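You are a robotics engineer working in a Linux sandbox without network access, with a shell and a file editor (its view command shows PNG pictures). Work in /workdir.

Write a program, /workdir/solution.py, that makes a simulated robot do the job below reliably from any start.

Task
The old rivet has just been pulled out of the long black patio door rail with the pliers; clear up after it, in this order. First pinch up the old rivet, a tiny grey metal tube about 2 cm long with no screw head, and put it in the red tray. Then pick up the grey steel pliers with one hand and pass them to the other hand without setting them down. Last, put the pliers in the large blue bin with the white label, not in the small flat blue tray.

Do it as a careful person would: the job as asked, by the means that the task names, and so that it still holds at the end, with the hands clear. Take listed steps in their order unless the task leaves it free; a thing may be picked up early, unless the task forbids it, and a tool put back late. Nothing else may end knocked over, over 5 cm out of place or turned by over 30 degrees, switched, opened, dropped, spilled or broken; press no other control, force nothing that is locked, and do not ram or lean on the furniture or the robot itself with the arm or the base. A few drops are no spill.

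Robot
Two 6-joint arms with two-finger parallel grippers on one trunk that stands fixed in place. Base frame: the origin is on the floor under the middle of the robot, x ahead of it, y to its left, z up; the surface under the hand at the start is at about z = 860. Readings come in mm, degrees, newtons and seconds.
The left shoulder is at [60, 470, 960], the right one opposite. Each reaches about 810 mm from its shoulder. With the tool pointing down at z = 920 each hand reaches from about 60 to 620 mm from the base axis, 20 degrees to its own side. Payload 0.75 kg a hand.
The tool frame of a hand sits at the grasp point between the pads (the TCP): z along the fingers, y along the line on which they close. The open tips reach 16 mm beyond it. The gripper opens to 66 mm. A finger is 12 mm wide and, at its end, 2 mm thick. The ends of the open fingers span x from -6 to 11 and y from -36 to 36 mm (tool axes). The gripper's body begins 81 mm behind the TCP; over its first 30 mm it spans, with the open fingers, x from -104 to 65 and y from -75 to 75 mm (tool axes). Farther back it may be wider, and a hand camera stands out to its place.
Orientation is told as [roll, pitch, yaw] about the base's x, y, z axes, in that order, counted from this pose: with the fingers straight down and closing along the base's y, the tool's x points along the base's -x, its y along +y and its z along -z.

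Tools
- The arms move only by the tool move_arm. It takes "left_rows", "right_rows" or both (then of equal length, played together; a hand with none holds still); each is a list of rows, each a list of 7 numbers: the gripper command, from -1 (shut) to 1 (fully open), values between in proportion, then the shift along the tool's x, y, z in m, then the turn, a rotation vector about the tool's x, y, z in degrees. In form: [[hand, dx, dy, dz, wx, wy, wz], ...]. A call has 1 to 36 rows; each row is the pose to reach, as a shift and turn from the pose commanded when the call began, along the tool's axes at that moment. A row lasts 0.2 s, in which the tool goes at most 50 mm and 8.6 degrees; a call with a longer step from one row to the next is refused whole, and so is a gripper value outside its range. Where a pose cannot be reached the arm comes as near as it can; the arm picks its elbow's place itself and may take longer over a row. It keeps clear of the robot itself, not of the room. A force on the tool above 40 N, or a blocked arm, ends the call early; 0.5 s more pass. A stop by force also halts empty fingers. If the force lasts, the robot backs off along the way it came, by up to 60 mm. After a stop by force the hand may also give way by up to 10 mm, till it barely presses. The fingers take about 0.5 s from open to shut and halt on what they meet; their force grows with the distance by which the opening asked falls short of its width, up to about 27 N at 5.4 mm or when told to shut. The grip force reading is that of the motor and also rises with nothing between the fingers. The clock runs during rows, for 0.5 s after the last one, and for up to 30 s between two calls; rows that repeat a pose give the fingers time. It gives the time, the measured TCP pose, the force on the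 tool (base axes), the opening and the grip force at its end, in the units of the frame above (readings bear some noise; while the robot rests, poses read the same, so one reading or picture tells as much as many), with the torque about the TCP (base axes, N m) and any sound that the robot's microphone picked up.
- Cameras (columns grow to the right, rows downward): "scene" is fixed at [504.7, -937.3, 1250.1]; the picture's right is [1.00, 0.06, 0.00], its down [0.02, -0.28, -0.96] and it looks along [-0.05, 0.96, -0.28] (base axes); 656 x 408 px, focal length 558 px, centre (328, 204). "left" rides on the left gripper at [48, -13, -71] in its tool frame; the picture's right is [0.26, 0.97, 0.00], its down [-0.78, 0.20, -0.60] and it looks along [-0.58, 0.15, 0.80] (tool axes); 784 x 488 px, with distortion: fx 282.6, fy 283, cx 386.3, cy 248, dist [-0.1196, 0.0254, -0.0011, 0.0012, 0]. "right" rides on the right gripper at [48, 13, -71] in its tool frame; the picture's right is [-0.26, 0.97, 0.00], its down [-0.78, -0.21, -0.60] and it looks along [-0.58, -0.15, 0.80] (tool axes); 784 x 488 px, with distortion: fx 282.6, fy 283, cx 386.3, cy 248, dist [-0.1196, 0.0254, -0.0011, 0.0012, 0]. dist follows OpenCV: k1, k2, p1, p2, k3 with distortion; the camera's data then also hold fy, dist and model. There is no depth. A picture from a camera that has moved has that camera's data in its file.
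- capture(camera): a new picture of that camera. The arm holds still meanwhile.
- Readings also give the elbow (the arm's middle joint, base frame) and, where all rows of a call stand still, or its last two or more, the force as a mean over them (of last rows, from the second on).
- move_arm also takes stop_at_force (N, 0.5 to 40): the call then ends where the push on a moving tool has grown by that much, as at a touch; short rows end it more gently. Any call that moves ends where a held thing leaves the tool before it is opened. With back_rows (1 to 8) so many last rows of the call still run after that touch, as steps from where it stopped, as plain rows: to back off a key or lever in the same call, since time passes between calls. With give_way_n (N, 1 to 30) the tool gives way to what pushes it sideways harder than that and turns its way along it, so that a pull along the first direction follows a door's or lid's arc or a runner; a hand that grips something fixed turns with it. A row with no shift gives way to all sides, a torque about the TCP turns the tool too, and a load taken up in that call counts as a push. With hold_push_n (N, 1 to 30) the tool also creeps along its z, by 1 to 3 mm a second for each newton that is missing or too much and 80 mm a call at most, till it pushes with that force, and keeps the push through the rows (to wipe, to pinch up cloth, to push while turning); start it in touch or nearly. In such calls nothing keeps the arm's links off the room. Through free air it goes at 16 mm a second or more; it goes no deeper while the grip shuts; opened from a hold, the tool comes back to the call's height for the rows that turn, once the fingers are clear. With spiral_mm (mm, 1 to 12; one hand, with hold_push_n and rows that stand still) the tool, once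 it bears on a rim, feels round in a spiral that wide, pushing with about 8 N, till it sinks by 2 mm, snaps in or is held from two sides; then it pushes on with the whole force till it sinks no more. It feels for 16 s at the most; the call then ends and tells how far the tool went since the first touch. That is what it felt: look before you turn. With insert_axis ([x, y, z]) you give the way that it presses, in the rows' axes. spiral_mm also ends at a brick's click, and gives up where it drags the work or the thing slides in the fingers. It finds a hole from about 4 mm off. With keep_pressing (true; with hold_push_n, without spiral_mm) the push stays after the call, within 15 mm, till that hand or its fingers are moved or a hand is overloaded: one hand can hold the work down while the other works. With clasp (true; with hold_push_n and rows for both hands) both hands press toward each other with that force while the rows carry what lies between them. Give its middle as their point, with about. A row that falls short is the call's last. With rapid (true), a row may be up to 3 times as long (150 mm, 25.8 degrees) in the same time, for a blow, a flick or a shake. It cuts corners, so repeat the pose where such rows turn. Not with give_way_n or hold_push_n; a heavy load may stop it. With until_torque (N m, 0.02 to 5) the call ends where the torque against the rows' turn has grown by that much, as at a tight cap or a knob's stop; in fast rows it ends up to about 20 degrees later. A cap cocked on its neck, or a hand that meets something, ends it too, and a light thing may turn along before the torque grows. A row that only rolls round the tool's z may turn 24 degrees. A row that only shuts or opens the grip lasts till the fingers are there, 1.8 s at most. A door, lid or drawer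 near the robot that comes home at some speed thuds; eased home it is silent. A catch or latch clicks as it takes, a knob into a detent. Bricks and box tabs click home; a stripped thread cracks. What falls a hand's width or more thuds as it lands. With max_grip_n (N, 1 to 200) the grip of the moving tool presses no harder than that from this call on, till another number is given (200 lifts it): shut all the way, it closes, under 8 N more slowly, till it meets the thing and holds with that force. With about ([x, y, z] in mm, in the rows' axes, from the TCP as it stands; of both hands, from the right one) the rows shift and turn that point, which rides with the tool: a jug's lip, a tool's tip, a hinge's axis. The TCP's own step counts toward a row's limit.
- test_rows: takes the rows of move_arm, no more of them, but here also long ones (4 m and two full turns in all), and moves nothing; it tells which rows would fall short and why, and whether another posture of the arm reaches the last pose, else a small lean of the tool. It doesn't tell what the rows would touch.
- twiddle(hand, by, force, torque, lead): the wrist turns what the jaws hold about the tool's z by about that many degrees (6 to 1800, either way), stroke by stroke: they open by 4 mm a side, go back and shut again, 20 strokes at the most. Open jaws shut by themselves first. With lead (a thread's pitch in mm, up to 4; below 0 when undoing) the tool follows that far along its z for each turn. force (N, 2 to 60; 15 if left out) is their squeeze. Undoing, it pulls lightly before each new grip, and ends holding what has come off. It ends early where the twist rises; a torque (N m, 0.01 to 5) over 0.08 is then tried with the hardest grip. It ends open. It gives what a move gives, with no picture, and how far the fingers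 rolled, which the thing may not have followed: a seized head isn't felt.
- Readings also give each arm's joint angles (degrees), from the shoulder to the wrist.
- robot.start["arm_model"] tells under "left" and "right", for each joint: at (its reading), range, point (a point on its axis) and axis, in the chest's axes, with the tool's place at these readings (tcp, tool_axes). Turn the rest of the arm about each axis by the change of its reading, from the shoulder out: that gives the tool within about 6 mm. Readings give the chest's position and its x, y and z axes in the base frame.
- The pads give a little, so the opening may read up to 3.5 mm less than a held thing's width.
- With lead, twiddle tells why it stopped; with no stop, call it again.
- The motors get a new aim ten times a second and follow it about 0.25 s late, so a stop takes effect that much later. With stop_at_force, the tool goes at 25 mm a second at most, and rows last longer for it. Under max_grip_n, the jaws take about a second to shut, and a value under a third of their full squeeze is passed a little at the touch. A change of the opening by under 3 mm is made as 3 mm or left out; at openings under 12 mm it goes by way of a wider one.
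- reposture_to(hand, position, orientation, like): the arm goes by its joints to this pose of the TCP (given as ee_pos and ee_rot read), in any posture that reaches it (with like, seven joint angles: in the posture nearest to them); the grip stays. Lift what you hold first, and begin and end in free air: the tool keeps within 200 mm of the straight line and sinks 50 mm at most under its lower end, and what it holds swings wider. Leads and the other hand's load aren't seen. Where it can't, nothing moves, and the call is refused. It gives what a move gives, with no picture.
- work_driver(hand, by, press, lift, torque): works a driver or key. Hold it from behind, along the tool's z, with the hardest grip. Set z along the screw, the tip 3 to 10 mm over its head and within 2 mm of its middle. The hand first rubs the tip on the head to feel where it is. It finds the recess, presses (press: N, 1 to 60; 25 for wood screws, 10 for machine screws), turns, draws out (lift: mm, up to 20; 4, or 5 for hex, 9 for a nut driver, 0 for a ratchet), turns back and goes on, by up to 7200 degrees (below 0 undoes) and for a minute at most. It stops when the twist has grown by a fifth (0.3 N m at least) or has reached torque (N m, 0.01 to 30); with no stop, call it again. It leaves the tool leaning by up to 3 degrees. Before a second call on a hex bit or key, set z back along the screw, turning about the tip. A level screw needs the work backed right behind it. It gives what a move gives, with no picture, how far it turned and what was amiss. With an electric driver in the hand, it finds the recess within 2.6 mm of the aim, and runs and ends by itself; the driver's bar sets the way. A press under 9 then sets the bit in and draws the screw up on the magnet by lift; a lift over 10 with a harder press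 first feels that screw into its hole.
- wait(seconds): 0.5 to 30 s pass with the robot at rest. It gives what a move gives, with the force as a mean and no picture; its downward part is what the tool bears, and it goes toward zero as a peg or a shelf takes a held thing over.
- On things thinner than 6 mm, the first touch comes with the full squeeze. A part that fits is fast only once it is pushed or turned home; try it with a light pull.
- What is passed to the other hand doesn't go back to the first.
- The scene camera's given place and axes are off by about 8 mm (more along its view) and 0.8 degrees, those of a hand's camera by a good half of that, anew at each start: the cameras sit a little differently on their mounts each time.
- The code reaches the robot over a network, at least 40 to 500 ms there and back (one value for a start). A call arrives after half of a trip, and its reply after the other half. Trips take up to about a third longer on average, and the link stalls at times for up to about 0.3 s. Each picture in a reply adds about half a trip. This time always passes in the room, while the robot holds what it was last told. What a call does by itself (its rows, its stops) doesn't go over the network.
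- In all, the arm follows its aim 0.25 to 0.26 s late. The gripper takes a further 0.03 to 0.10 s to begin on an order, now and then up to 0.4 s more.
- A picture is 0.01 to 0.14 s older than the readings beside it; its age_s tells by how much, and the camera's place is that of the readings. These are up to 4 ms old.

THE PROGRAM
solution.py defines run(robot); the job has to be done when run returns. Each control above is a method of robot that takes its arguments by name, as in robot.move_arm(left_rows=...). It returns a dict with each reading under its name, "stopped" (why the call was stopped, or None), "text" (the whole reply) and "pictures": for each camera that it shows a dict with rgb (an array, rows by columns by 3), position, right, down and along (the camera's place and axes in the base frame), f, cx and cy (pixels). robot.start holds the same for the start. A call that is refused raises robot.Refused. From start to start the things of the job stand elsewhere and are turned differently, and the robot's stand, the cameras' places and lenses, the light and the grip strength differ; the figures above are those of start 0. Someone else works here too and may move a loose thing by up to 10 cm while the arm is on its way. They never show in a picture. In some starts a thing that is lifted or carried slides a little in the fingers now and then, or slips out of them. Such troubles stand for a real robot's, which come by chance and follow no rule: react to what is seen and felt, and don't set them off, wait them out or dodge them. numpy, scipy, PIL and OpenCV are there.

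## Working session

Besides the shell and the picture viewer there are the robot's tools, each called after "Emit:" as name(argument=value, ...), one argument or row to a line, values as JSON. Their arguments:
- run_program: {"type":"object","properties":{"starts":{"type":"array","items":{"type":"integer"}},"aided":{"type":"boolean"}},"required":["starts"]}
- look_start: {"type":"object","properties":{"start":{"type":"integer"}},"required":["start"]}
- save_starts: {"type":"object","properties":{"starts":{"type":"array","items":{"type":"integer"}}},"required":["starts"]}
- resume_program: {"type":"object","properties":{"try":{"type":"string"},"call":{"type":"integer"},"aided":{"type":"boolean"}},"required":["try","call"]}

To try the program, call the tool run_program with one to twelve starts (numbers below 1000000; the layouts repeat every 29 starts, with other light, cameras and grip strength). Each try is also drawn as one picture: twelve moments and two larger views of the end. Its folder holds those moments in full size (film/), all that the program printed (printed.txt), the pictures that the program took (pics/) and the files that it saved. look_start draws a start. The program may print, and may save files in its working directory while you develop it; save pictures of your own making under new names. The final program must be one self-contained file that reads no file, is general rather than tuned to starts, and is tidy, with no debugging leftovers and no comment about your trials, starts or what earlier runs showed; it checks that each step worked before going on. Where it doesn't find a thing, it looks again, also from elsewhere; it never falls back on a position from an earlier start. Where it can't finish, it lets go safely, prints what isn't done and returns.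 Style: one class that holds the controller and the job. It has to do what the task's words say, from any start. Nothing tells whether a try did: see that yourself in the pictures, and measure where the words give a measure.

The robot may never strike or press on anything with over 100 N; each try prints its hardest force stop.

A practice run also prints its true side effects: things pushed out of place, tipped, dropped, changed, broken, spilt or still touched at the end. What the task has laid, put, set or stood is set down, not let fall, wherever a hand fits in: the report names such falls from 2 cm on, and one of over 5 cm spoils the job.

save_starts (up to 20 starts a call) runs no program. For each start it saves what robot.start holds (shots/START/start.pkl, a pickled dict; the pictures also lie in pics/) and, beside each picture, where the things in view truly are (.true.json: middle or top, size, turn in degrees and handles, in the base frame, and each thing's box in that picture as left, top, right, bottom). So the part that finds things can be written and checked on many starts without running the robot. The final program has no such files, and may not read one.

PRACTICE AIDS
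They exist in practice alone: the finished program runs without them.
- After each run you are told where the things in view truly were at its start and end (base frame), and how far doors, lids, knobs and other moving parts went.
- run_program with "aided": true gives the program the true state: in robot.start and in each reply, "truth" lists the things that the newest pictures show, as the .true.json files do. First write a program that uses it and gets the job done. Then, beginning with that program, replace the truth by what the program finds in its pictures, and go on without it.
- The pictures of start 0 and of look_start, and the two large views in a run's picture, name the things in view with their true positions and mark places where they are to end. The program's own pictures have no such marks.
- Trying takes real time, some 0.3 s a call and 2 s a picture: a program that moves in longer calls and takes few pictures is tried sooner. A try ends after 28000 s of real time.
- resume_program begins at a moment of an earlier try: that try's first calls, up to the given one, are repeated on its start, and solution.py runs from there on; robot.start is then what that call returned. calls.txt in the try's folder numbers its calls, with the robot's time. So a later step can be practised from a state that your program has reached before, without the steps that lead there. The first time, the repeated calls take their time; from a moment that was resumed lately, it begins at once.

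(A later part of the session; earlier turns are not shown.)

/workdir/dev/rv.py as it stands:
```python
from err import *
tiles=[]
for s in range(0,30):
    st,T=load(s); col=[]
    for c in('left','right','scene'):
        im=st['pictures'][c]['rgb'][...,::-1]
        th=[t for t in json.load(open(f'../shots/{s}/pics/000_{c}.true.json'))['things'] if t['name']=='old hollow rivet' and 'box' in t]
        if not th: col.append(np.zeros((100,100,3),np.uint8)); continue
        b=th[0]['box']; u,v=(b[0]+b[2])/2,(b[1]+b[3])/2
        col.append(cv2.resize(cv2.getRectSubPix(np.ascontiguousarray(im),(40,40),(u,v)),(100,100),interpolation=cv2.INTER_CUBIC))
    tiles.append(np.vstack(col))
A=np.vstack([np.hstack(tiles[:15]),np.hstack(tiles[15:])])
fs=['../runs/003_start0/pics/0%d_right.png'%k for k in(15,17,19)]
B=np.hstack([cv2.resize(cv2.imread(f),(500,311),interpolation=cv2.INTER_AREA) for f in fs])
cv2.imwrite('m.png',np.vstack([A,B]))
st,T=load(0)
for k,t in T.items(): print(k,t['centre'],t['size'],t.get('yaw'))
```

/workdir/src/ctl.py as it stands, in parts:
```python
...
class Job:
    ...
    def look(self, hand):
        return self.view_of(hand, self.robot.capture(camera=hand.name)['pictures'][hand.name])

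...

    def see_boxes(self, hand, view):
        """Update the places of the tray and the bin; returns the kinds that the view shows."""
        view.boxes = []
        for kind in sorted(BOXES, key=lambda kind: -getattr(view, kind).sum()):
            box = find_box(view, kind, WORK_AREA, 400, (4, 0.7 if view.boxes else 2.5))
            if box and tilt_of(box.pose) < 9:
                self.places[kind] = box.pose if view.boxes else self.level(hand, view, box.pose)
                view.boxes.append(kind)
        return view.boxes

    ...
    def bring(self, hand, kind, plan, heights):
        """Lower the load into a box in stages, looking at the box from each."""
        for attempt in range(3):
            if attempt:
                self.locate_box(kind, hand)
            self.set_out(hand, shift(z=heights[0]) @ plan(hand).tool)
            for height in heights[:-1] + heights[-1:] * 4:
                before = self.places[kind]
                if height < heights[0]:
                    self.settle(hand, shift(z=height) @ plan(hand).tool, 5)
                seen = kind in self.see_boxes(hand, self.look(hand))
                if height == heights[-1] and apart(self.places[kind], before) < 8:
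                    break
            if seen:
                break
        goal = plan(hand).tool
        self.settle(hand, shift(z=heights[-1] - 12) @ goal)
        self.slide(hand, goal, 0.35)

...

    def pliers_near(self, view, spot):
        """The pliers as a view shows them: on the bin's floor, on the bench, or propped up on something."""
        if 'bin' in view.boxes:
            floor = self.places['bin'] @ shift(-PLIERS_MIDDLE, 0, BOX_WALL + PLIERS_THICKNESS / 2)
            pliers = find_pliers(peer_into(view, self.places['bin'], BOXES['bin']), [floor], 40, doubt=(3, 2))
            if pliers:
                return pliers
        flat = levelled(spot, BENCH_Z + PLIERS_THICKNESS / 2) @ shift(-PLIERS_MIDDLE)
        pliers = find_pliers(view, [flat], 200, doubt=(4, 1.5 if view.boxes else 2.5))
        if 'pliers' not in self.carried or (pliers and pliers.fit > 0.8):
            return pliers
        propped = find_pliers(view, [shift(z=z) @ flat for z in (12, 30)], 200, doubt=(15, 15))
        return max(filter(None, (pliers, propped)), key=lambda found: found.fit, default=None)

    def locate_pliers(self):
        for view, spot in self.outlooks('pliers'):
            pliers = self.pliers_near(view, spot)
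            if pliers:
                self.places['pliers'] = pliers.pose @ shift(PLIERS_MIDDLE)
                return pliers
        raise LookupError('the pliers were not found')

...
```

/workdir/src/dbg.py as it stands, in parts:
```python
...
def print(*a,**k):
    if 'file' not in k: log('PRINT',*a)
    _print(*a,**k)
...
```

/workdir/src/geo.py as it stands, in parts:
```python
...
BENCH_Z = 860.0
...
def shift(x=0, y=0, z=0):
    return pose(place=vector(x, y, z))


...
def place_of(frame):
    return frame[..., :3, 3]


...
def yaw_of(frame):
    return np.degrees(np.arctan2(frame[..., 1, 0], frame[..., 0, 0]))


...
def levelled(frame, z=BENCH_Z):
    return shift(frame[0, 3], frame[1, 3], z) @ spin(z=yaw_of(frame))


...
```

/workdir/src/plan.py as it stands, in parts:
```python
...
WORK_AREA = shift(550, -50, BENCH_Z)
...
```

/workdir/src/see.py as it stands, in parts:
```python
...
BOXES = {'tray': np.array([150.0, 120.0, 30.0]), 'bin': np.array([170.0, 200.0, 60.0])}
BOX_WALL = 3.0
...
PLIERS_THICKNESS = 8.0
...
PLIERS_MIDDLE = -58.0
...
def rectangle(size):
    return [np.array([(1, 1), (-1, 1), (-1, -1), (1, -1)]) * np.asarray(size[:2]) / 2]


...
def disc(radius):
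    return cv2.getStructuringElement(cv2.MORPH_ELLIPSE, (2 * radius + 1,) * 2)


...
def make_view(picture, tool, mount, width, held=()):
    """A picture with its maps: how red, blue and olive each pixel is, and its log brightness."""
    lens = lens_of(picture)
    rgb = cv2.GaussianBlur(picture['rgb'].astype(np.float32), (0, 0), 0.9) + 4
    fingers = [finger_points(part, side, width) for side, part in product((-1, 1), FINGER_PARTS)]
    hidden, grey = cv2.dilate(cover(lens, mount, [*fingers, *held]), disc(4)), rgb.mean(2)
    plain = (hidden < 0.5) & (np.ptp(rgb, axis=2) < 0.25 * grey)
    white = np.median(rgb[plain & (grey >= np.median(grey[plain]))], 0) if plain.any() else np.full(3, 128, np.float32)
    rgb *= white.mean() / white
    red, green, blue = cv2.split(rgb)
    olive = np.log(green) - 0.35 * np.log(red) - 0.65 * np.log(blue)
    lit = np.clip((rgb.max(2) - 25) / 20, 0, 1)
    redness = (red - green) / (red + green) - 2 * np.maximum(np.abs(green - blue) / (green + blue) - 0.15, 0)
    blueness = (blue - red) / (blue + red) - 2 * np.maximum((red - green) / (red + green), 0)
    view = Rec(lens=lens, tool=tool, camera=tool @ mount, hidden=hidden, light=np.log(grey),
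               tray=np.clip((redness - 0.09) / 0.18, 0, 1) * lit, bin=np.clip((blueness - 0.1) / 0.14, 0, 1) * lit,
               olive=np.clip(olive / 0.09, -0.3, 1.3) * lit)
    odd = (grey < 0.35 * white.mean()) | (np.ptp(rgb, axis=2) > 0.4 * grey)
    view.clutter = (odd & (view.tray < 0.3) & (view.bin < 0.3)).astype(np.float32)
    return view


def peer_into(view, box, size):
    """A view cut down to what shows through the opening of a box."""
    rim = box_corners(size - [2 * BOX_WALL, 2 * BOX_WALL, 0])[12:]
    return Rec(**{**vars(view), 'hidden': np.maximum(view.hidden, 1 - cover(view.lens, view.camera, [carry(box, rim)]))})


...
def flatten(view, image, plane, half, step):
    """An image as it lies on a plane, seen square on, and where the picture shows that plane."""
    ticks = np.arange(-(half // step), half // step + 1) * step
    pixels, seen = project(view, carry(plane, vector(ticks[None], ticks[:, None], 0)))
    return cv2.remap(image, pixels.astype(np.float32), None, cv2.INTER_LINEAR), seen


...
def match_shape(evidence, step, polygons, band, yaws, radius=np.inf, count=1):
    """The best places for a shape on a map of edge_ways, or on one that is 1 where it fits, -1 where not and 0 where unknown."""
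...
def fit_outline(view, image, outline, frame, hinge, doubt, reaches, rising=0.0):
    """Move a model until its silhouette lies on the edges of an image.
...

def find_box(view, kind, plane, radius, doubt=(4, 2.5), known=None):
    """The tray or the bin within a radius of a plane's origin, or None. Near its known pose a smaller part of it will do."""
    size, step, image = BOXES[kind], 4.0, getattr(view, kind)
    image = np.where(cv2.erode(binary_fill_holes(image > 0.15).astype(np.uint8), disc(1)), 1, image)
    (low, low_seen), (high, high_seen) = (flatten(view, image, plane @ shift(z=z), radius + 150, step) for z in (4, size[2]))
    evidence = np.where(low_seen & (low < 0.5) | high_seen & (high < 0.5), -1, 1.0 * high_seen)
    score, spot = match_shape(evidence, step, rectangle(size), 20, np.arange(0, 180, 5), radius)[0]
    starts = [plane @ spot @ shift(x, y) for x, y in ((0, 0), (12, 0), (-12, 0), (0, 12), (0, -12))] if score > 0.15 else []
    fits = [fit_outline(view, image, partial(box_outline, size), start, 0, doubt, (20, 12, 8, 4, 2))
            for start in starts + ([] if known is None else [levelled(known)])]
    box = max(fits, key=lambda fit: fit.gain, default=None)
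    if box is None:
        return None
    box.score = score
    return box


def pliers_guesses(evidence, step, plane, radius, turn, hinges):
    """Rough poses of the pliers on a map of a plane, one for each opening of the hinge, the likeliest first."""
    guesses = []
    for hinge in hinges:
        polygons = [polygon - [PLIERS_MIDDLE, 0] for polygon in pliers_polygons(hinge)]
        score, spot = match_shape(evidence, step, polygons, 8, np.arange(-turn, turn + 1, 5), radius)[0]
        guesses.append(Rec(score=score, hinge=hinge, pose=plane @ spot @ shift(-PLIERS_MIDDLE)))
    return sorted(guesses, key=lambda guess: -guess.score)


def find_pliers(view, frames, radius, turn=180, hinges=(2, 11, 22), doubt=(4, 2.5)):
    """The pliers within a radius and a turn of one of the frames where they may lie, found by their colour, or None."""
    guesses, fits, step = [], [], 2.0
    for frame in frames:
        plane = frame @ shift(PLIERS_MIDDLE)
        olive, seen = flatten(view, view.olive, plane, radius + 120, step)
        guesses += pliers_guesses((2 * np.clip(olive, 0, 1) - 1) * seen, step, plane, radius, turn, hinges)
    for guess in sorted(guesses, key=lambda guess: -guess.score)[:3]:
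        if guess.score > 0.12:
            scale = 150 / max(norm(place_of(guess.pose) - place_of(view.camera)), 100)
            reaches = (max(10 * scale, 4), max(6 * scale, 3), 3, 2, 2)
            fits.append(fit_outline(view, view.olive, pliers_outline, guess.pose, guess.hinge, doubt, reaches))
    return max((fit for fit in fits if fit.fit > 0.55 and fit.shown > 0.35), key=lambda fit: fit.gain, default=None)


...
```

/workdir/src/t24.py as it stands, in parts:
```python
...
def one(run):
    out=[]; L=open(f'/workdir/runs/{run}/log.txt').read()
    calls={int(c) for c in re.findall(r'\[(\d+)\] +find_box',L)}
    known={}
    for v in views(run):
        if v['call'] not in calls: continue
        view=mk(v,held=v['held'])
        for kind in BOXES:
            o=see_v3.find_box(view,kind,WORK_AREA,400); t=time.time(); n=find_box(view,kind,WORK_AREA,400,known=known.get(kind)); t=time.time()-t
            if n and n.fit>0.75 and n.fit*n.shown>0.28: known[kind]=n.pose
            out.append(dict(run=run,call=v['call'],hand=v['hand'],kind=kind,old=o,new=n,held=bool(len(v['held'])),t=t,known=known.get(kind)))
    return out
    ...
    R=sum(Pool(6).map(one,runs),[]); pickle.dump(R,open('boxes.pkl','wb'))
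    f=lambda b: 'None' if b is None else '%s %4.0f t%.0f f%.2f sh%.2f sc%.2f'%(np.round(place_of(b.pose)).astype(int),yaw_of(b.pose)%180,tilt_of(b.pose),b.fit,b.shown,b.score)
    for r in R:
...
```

```bash
cd /workdir/src; python3 - <<'E'
s=open('see.py').read()
a=s.index('def find_box'); b=s.index('def pliers_guesses')
s=s[:a]+'''def find_box(view, kind, plane, radius, doubt, known, least=0.28):
    """The tray or the bin within a radius of a plane's origin, or None unless the least share of its outline is seen.

    A corner alone fits either way round, so the known pose is preferred.
    """
    size, step, image = BOXES[kind], 4.0, view.solid[kind]
    (low, low_seen), (high, high_seen) = (flatten(view, image, plane @ shift(z=z), radius + 150, step) for z in (4, size[2]))
    evidence = np.where(low_seen & (low < 0.5) | high_seen & (high < 0.5), -1, 1.0 * high_seen)
    starts = [] if known is None else [(levelled(known), 1.1)]
    for yaws in np.arange(0, 180, 5).reshape(2, -1):
        score, spot = match_shape(evidence, step, rectangle(size), 20, yaws, radius)[0]
        starts += [(plane @ spot @ shift(x, y), 1) for x, y in ((0, 0), (12, 0), (-12, 0), (0, 12), (0, -12)) if score > 0.2]
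    fits = [(fit_outline(view, image, partial(box_outline, size), start, 0, doubt, (20, 12, 8, 4, 2)), bias) for start, bias in starts]
    box, _ = max(fits, key=lambda pair: pair[0].gain * pair[1], default=(None, 0))
    return box if box and box.fit > 0.65 and box.fit * box.shown > least else None


'''+s[b:]
s=s.replace('''    """A picture with its maps: how red, blue and olive each pixel is, and its log brightness."""''','''    """A picture with its maps: log brightness, and how much each pixel looks like the tray, the bin, steel or clutter.

    The steel has an olive tint; on the tray and the bin it is what lacks their colour. The solid maps have such gaps filled.
    """''')
s=s.replace('''olive=np.clip(olive / 0.09, -0.3, 1.3) * lit)
''','''steel=np.clip(olive / 0.09, -0.3, 1.3) * lit, solid={})
    for kind in BOXES:
        colour = getattr(view, kind)
        area = binary_fill_holes(cv2.morphologyEx((colour > 0.25).astype(np.uint8), cv2.MORPH_CLOSE, disc(7)))
        area = cv2.erode(area.astype(np.uint8), disc(2)) > 0
        view.steel, view.solid[kind] = np.where(area, 1 - colour, view.steel), np.where(area, 1, colour)
''')
s=s.replace("olive, seen = flatten(view, view.olive,","steel, seen = flatten(view, view.steel,").replace("np.clip(olive, 0, 1) - 1) * seen","np.clip(steel, 0, 1) - 1) * seen").replace("fit_outline(view, view.olive,","fit_outline(view, view.steel,")
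open('see.py','w').write(s)
s=open('ctl.py').read()
s=s.replace('''    def see_boxes(self, hand, view):
        """Update the places of the tray and the bin; returns the kinds that the view shows."""''','''    def see_boxes(self, hand, view, below=None):
        """Update the places of the tray and the bin; returns the kinds that the view shows. Less will do of the one below the hand."""''')
s=s.replace("box = find_box(view, kind, WORK_AREA, 400, (4, 0.7 if view.boxes else 2.5))","doubt = (4, 0.7 if view.boxes else 2.5)\n            box = find_box(view, kind, WORK_AREA, 400, doubt, self.places.get(kind), 0.2 if kind == below else 0.3)")
s=s.replace("seen = kind in self.see_boxes(hand, self.look(hand))","seen = kind in self.see_boxes(hand, self.look(hand), kind)")
a=s.index('    def pliers_near'); b=s.index('    def locate_pliers')
s=s[:a]+'''    def pliers_near(self, view, spot):
        """The pliers as a view shows them: on the bench, or once they have been carried, in the bin or propped up on something."""
        flat = levelled(spot, BENCH_Z + PLIERS_THICKNESS / 2) @ shift(-PLIERS_MIDDLE)
        found = [find_pliers(view, [flat], 200, doubt=(4, 1.5 if view.boxes else 2.5))]
        if 'pliers' in self.carried and 'bin' in view.boxes:
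            floors = self.places['bin'] @ shift(-PLIERS_MIDDLE, 0, BOX_WALL + PLIERS_THICKNESS / 2 + np.array([0, 15]))
            found.append(find_pliers(peer_into(view, self.places['bin'], BOXES['bin']), floors, 50, doubt=(6, 6)))
        if 'pliers' in self.carried and not any(pliers and pliers.fit > 0.8 for pliers in found):
            found.append(find_pliers(view, shift(z=np.array([12, 30, 55])) @ flat, 200, doubt=(15, 15)))
        return max(filter(None, found), key=lambda pliers: pliers.gain, default=None)

'''+s[b:]
open('ctl.py','w').write(s)
s=open('t24.py').read()
s=s.replace("o=see_v3.find_box(view,kind,WORK_AREA,400);","o=None;").replace("find_box(view,kind,WORK_AREA,400,known=known.get(kind))","find_box(view,kind,WORK_AREA,400,(4,2.5),known.get(kind),0.2 if len(v['held']) else 0.3)").replace("if n and n.fit>0.75 and n.fit*n.shown>0.28:","if n:").replace("Pool(6)","Pool(2)")
s=s[:s.index("    f=lambda")]+'''    import itertools
    for (run,kind),g in itertools.groupby(sorted(R,key=lambda r:(r['run'],r['kind'],r['call'])),key=lambda r:(r['run'],r['kind'])):
        print(run[-3:],kind,' '.join('%d%s%s:%d,%d/%.0f'%(r['call'],r['hand'][0],'H'*r['held'],*place_of(r['new'].pose)[:2],yaw_of(r['new'].pose)%180) if r['new'] else '%dH-'%r['call'] for r in g if r['new'] or (r['held'] and kind=='bin')))
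    print(np.mean([r['t'] for r in R]))
'''
open('t24.py','w').write(s)
E
OMP_NUM_THREADS=1 python3 t24.py
```

```text
t17 bin 0l:530,203/98 3l:540,200/99 20r:561,174/90 22r:548,191/179 28r:559,170/90 31l:548,177/98 99lH:552,181/99 101lH:551,179/99 103lH:549,178/99 112l:544,179/98
t17 tray 0l:480,-51/178 0r:462,-68/170 3l:492,-56/178 20r:470,-69/170 22r:468,-71/169 28r:468,-72/169 31l:497,-79/178 34r:481,-65/170 67r:475,-66/170 99lH:501,-75/178 101lH:501,-76/177 103lH:498,-76/179 112l:494,-76/179
t26 bin 0l:532,9/83 0r:533,18/80 3r:537,14/80 17r:541,15/80 19r:536,14/80 28l:535,6/82 62r:534,17/80 95lH:532,9/82 97lH:529,9/82 99lH:529,9/83 107r:530,13/80
t26 tray 0l:443,-259/101 0r:430,-247/97 3r:435,-252/96 17r:438,-248/97 19r:432,-249/97 25r:431,-250/97 28l:444,-269/99 62r:432,-248/97 95lH:442,-264/100 97lH:438,-262/100
rt8 bin 0l:604,208/88 3l:609,206/87 25r:601,204/90 28l:612,208/87 31r:597,197/89 64lH:608,204/87 66lH:606,203/88 68lH:607,203/88 76l:608,202/88
rt8 tray 0r:488,-90/82 3l:490,-91/80 16l:485,-86/80 18l:487,-86/81 25r:489,-92/82 28l:492,-90/80 64lH:489,-93/80 66lH:487,-95/81 68lH:488,-96/80 76l:489,-98/80
t10 bin 0l:521,-27/88 0r:537,-66/84 3r:531,-48/84 17r:556,19/84 19r:549,21/86 28l:558,23/87 62lH:559,20/86 64lH:559,18/87 66lH:556,20/87 74r:560,26/84 76r:559,27/84 79l:562,18/87
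t10 tray 0l:466,-320/15 0r:461,-354/10 3r:452,-334/9 17r:447,-331/11 19r:451,-329/12 25r:451,-331/11 28l:466,-336/13 62lH:465,-338/14 64lH:487,-369/104 66lH:486,-364/104
101 bin 0l:555,52/90 0r:500,44/3 3r:537,59/93 17r:524,60/92 25r:523,59/93 28l:548,49/89 65lH:544,46/87 67lH:537,45/88 69lH:534,44/88 73r:535,48/93 76lH:538,46/88 78lH:535,44/88 80lH:534,44/88 84r:540,50/93 87lH:538,46/88 89lH:534,44/88 94lH:528,44/88 102r:539,50/92 104r:539,48/92 108l:533,44/87 111r:528,51/93 114l:536,36/89 117r:533,64/93 119r:517,60/93 126l:522,44/89 129r:525,47/93 132l:537,31/89 135r:525,61/92 137r:514,59/93
101 tray 0l:431,-141/90 0r:401,-140/94 3r:423,-143/93 17r:410,-142/94 19r:408,-144/94 25r:408,-142/94 28l:421,-143/90 65lH:413,-173/89 67lH:405,-171/88 69lH:402,-183/88 76lH:410,-172/89 87lH:409,-171/89 89lH:403,-169/88 104r:418,-149/90 117r:419,-137/93 119r:405,-139/94 132l:407,-162/89 135r:409,-140/94 137r:400,-141/93 139r:393,-152/95
102 bin 0l:531,95/3 3r:531,119/4 16r:531,116/2 27l:532,105/3 59lH:529,106/3 61lH:527,105/3 63lH:528,103/3 70l:529,104/3
102 tray 0l:446,-257/92 0r:438,-226/92 3r:449,-236/92 16r:445,-235/92 18r:441,-235/91 24r:440,-235/92 27l:445,-249/91 59lH:445,-249/91 61lH:443,-248/91 63lH:444,-249/91 70l:443,-250/91
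103 bin 0l:577,42/90 3r:586,64/92 18r:584,61/93 30r:573,54/92 32r:570,56/93 42l:584,47/90 95lH:582,47/89 97lH:581,49/90 99lH:580,49/90 107r:583,52/92 109r:581,54/92 113l:586,46/89
103 tray 0r:471,-128/77 3r:479,-130/77 18r:523,-207/77 30r:511,-214/78 32r:509,-214/78 39r:511,-212/78 42l:513,-220/76 62r:511,-219/78 95lH:508,-224/74 97lH:508,-222/74 99lH:506,-218/73 109r:523,-220/76 113l:511,-219/75 116r:509,-208/78
105 bin 0l:507,54/94 0r:488,43/92 3r:491,33/92 15r:497,37/92 23r:494,37/92 26l:499,40/94 59lH:498,37/95 61lH:497,38/94 63lH:497,38/94 71r:492,34/92 73r:492,30/92 76l:503,39/94
105 tray 0l:406,-173/77 0r:379,-180/76 3r:384,-188/76 15r:387,-185/75 17r:384,-186/75 23r:383,-186/75 26l:400,-187/78 59lH:399,-191/78 61lH:396,-189/77 63lH:397,-190/77 73r:385,-195/75
107 bin 0l:567,10/167 0r:539,19/172 3r:565,15/172 24r:562,17/172 27l:565,11/168 59lH:565,14/168 61lH:561,12/169 63lH:561,15/168 73r:566,10/172 75r:569,3/171 78l:557,6/168
107 tray 0l:366,-148/84 0r:355,-153/88 3r:371,-157/88 16r:372,-132/88 18r:373,-135/88 24r:373,-136/89 27l:367,-129/85 59lH:368,-126/84 61lH:363,-124/85 63lH:362,-124/84
108 bin 0l:530,78/81 3r:540,85/88 28l:540,77/82 63lH:537,82/81 65lH:540,83/82 67lH:536,82/82 74l:538,75/82
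108 tray 0l:406,-286/93 0r:447,-312/98 3r:459,-295/98 17r:431,-296/99 19r:432,-295/100 25r:434,-295/99 28l:420,-290/92 63lH:418,-284/92 65lH:421,-282/92 67lH:417,-275/92
109 bin 0r:529,-1/88 3r:548,7/178 16r:545,13/178 24r:543,9/177 27l:540,-2/177 58lH:544,6/178 60lH:538,7/178 62lH:539,7/178 70r:543,4/179 72r:545,0/178 75l:540,5/178
109 tray 0l:435,-196/176 0r:446,-177/178 3r:458,-181/177 16r:454,-179/178 18r:451,-180/177 24r:451,-181/178 27l:447,-192/177 58lH:452,-183/177 60lH:446,-182/177 62lH:447,-187/177 72r:452,-190/177
0.3933020178009482
```

```bash
cd /workdir/src; wc -l *.py; cat geo.py
```

```text
     5 build.py
   643 ctl.py
   584 ctl_v1.py
   631 ctl_v2.py
    58 dbg.py
    13 fake.py
   155 geo.py
    28 off.py
     8 off2.py
    40 pl_off.py
    81 plan.py
    26 rv.py
    15 rvd.py
   426 see.py
   341 see_old.py
   377 see_v2.py
   414 see_v3.py
    20 t1.py
     6 t10.py
     9 t11.py
    20 t12.py
    24 t13.py
    26 t14.py
    18 t15.py
    17 t16.py
    11 t17.py
     8 t18.py
    23 t19.py
    16 t2.py
    22 t20.py
    14 t21.py
    11 t22.py
    10 t23.py
    23 t24.py
    13 t3.py
    16 t4.py
     8 t5.py
    20 t6.py
     6 t7.py
    30 t8.py
    22 t9.py
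  4238 total
"""Clear the bench: old rivet into the red tray, pliers from hand to hand and into the blue bin.

Lengths are in mm and angles in degrees. A pose is a 4 x 4 matrix, in the base frame unless said otherwise.
"""
from contextlib import suppress
from functools import partial
from itertools import product
from types import SimpleNamespace as Rec

import cv2
import numpy as np
from numpy.linalg import inv, norm
from scipy.ndimage import binary_fill_holes, map_coordinates
from scipy.optimize import least_squares
from scipy.signal import correlate
from scipy.spatial.transform import Rotation

BENCH_Z = 860.0
FULL_OPENING = 66.0
TIP = np.array([2.7, 0.0, 16.4])
JOINTS = [0, 1, 3, 4, 5, 6]
WRIST_REACH = 586.0
UP = np.array([0.0, 0.0, 1.0])


# Geometry

def unit(v):
    v = np.asarray(v, float)
    return v / np.maximum(norm(v, axis=-1, keepdims=True), 1e-9)


def pose(axes=np.eye(3), place=(0, 0, 0)):
    axes, place = np.asarray(axes, float), np.asarray(place, float)
    out = np.zeros(np.broadcast_shapes(axes.shape[:-2], place.shape[:-1]) + (4, 4))
    out[..., :3, :3], out[..., :3, 3], out[..., 3, 3] = axes, place, 1
    return out


def vector(x, y, z):
    return np.stack(np.broadcast_arrays(x, y, z), -1).astype(float)


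def shift(x=0, y=0, z=0):
    return pose(place=vector(x, y, z))


def spin(x=0, y=0, z=0):
    return pose(Rotation.from_rotvec(vector(x, y, z), degrees=True).as_matrix())


def nudge(six):
    return shift(*six[:3]) @ spin(*six[3:6])


def place_of(frame):
    return frame[..., :3, 3]


def turn_of(frame):
    return Rotation.from_matrix(frame[..., :3, :3]).as_rotvec(degrees=True)


def yaw_of(frame):
    return np.degrees(np.arctan2(frame[..., 1, 0], frame[..., 0, 0]))


def carry(frame, points):
    return points @ np.swapaxes(frame[..., :3, :3], -1, -2) + (place_of(frame) if frame.ndim == 2 else place_of(frame)[:, None])


def levelled(frame, z=BENCH_Z):
    return shift(frame[0, 3], frame[1, 3], z) @ spin(z=yaw_of(frame))


def grid(**ranges):
    """All combinations of the given values, one flat array per name."""
    columns = np.array(list(product(*ranges.values())), float).T
    return Rec(**dict(zip(ranges, columns)))


DOWN = spin(y=180)
TIP_TO_TOOL = shift(*-TIP)


def read_pose(reply, hand):
    axes = Rotation.from_euler('xyz', reply[hand + '_ee_rot'], degrees=True).as_matrix()
    return pose(axes, reply[hand + '_ee_pos']) @ DOWN


# Arm kinematics

def chain_of(start, hand):
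    model = start['arm_model'][hand]
    chest = pose(np.array(start['chest axes']).T, start['chest position'])
    points = carry(chest, np.array(model['point'])[JOINTS])
    upper, fore = points[2] - points[1], points[4] - points[2]
    side = np.sign(model['axis'][0][2])
    return Rec(shoulder=points[1], upper=norm(upper), fore=norm(fore), reach=WRIST_REACH,
               hand=norm(carry(chest, np.array(model['tcp'])) - points[4]),
               crook=model['at'][JOINTS[2]] - np.degrees(np.arccos(unit(upper) @ unit(fore))),
               sign=np.array([side, 1, 1, side, 1, side]), limits=np.array(model['range'], float)[JOINTS])


def euler(order, *angles):
    return Rotation.from_euler(order, np.stack(angles, -1), degrees=True).as_matrix()


def forward(chain, joints):
    q = np.moveaxis(joints * chain.sign, -1, 0)
    upper, fore = euler('ZY', q[0], q[1] + chain.crook), euler('ZY', q[0], q[1] + q[2])
    tool = fore @ euler('ZYZ', *q[3:])
    return pose(tool, chain.shoulder + chain.upper * upper[..., 2] + chain.fore * fore[..., 2] + chain.hand * tool[..., 2])


def inverse(chain, tool):
    """Joint angles for tool poses, and the room that is left to the arm's limits (below 0: out of reach)."""
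    wrist = place_of(tool) - chain.hand * tool[..., :3, 2] - chain.shoulder
    span, a, b = norm(wrist, axis=-1), chain.upper, chain.fore
    bend = np.arccos(np.clip((span ** 2 - a * a - b * b) / (2 * a * b), -1, 1))
    lean = np.arctan2(norm(wrist[..., :2], axis=-1), wrist[..., 2]) - np.arctan2(b * np.sin(bend), a + b * np.cos(bend))
    swing = np.arctan2(wrist[..., 1], wrist[..., 0])
    m = np.swapaxes(euler('ZY', np.degrees(swing), np.degrees(lean + bend)), -1, -2) @ tool[..., :3, :3]
    q = np.stack([swing, lean, bend, np.arctan2(m[..., 1, 2], m[..., 0, 2]), np.arccos(np.clip(m[..., 2, 2], -1, 1)),
                  np.arctan2(m[..., 2, 1], -m[..., 2, 0])], -1)
    q = (np.degrees(q) + [0, -chain.crook, chain.crook, 0, 0, 0]) * chain.sign
    slack = np.minimum(q - chain.limits[:, 0], chain.limits[:, 1] - q)[..., [0, 1, 3, 4, 5]].min(-1)
    return q, np.minimum(chain.reach - span, 2 * np.minimum(slack - 3, q[..., 4] - 8))


def within_reach(chain, tool):
    """The same fingertip places, with the tool leant toward the shoulder as far as the arm's length demands."""
    tip = tool[..., :3, :3] @ TIP + place_of(tool)
    back, home = place_of(tool) - chain.hand * tool[..., :3, 2] - tip, chain.shoulder - tip
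    a, b = norm(back, axis=-1), norm(home, axis=-1)
    angle = np.arccos(np.clip((unit(back) * unit(home)).sum(-1), -1, 1))
    allowed = np.arccos(np.clip((a * a + b * b - chain.reach ** 2) / (2 * a * b), -1, 1))
    turn = unit(np.cross(back, home)) * np.degrees(np.maximum(angle - allowed, 0))[..., None]
    return pose(place=tip) @ spin(*turn.T) @ pose(place=-tip) @ tool


def turned(axes, frame):
    """A frame turned where it stands."""
    return pose(axes @ frame[..., :3, :3], place_of(frame))


def apart(a, b):
    """The level distance between two frames."""
    return norm((place_of(a) - place_of(b))[..., :2], axis=-1)


def tilt_of(frame):
    return np.degrees(np.arccos(np.clip(frame[..., 2, 2], -1, 1)))
```

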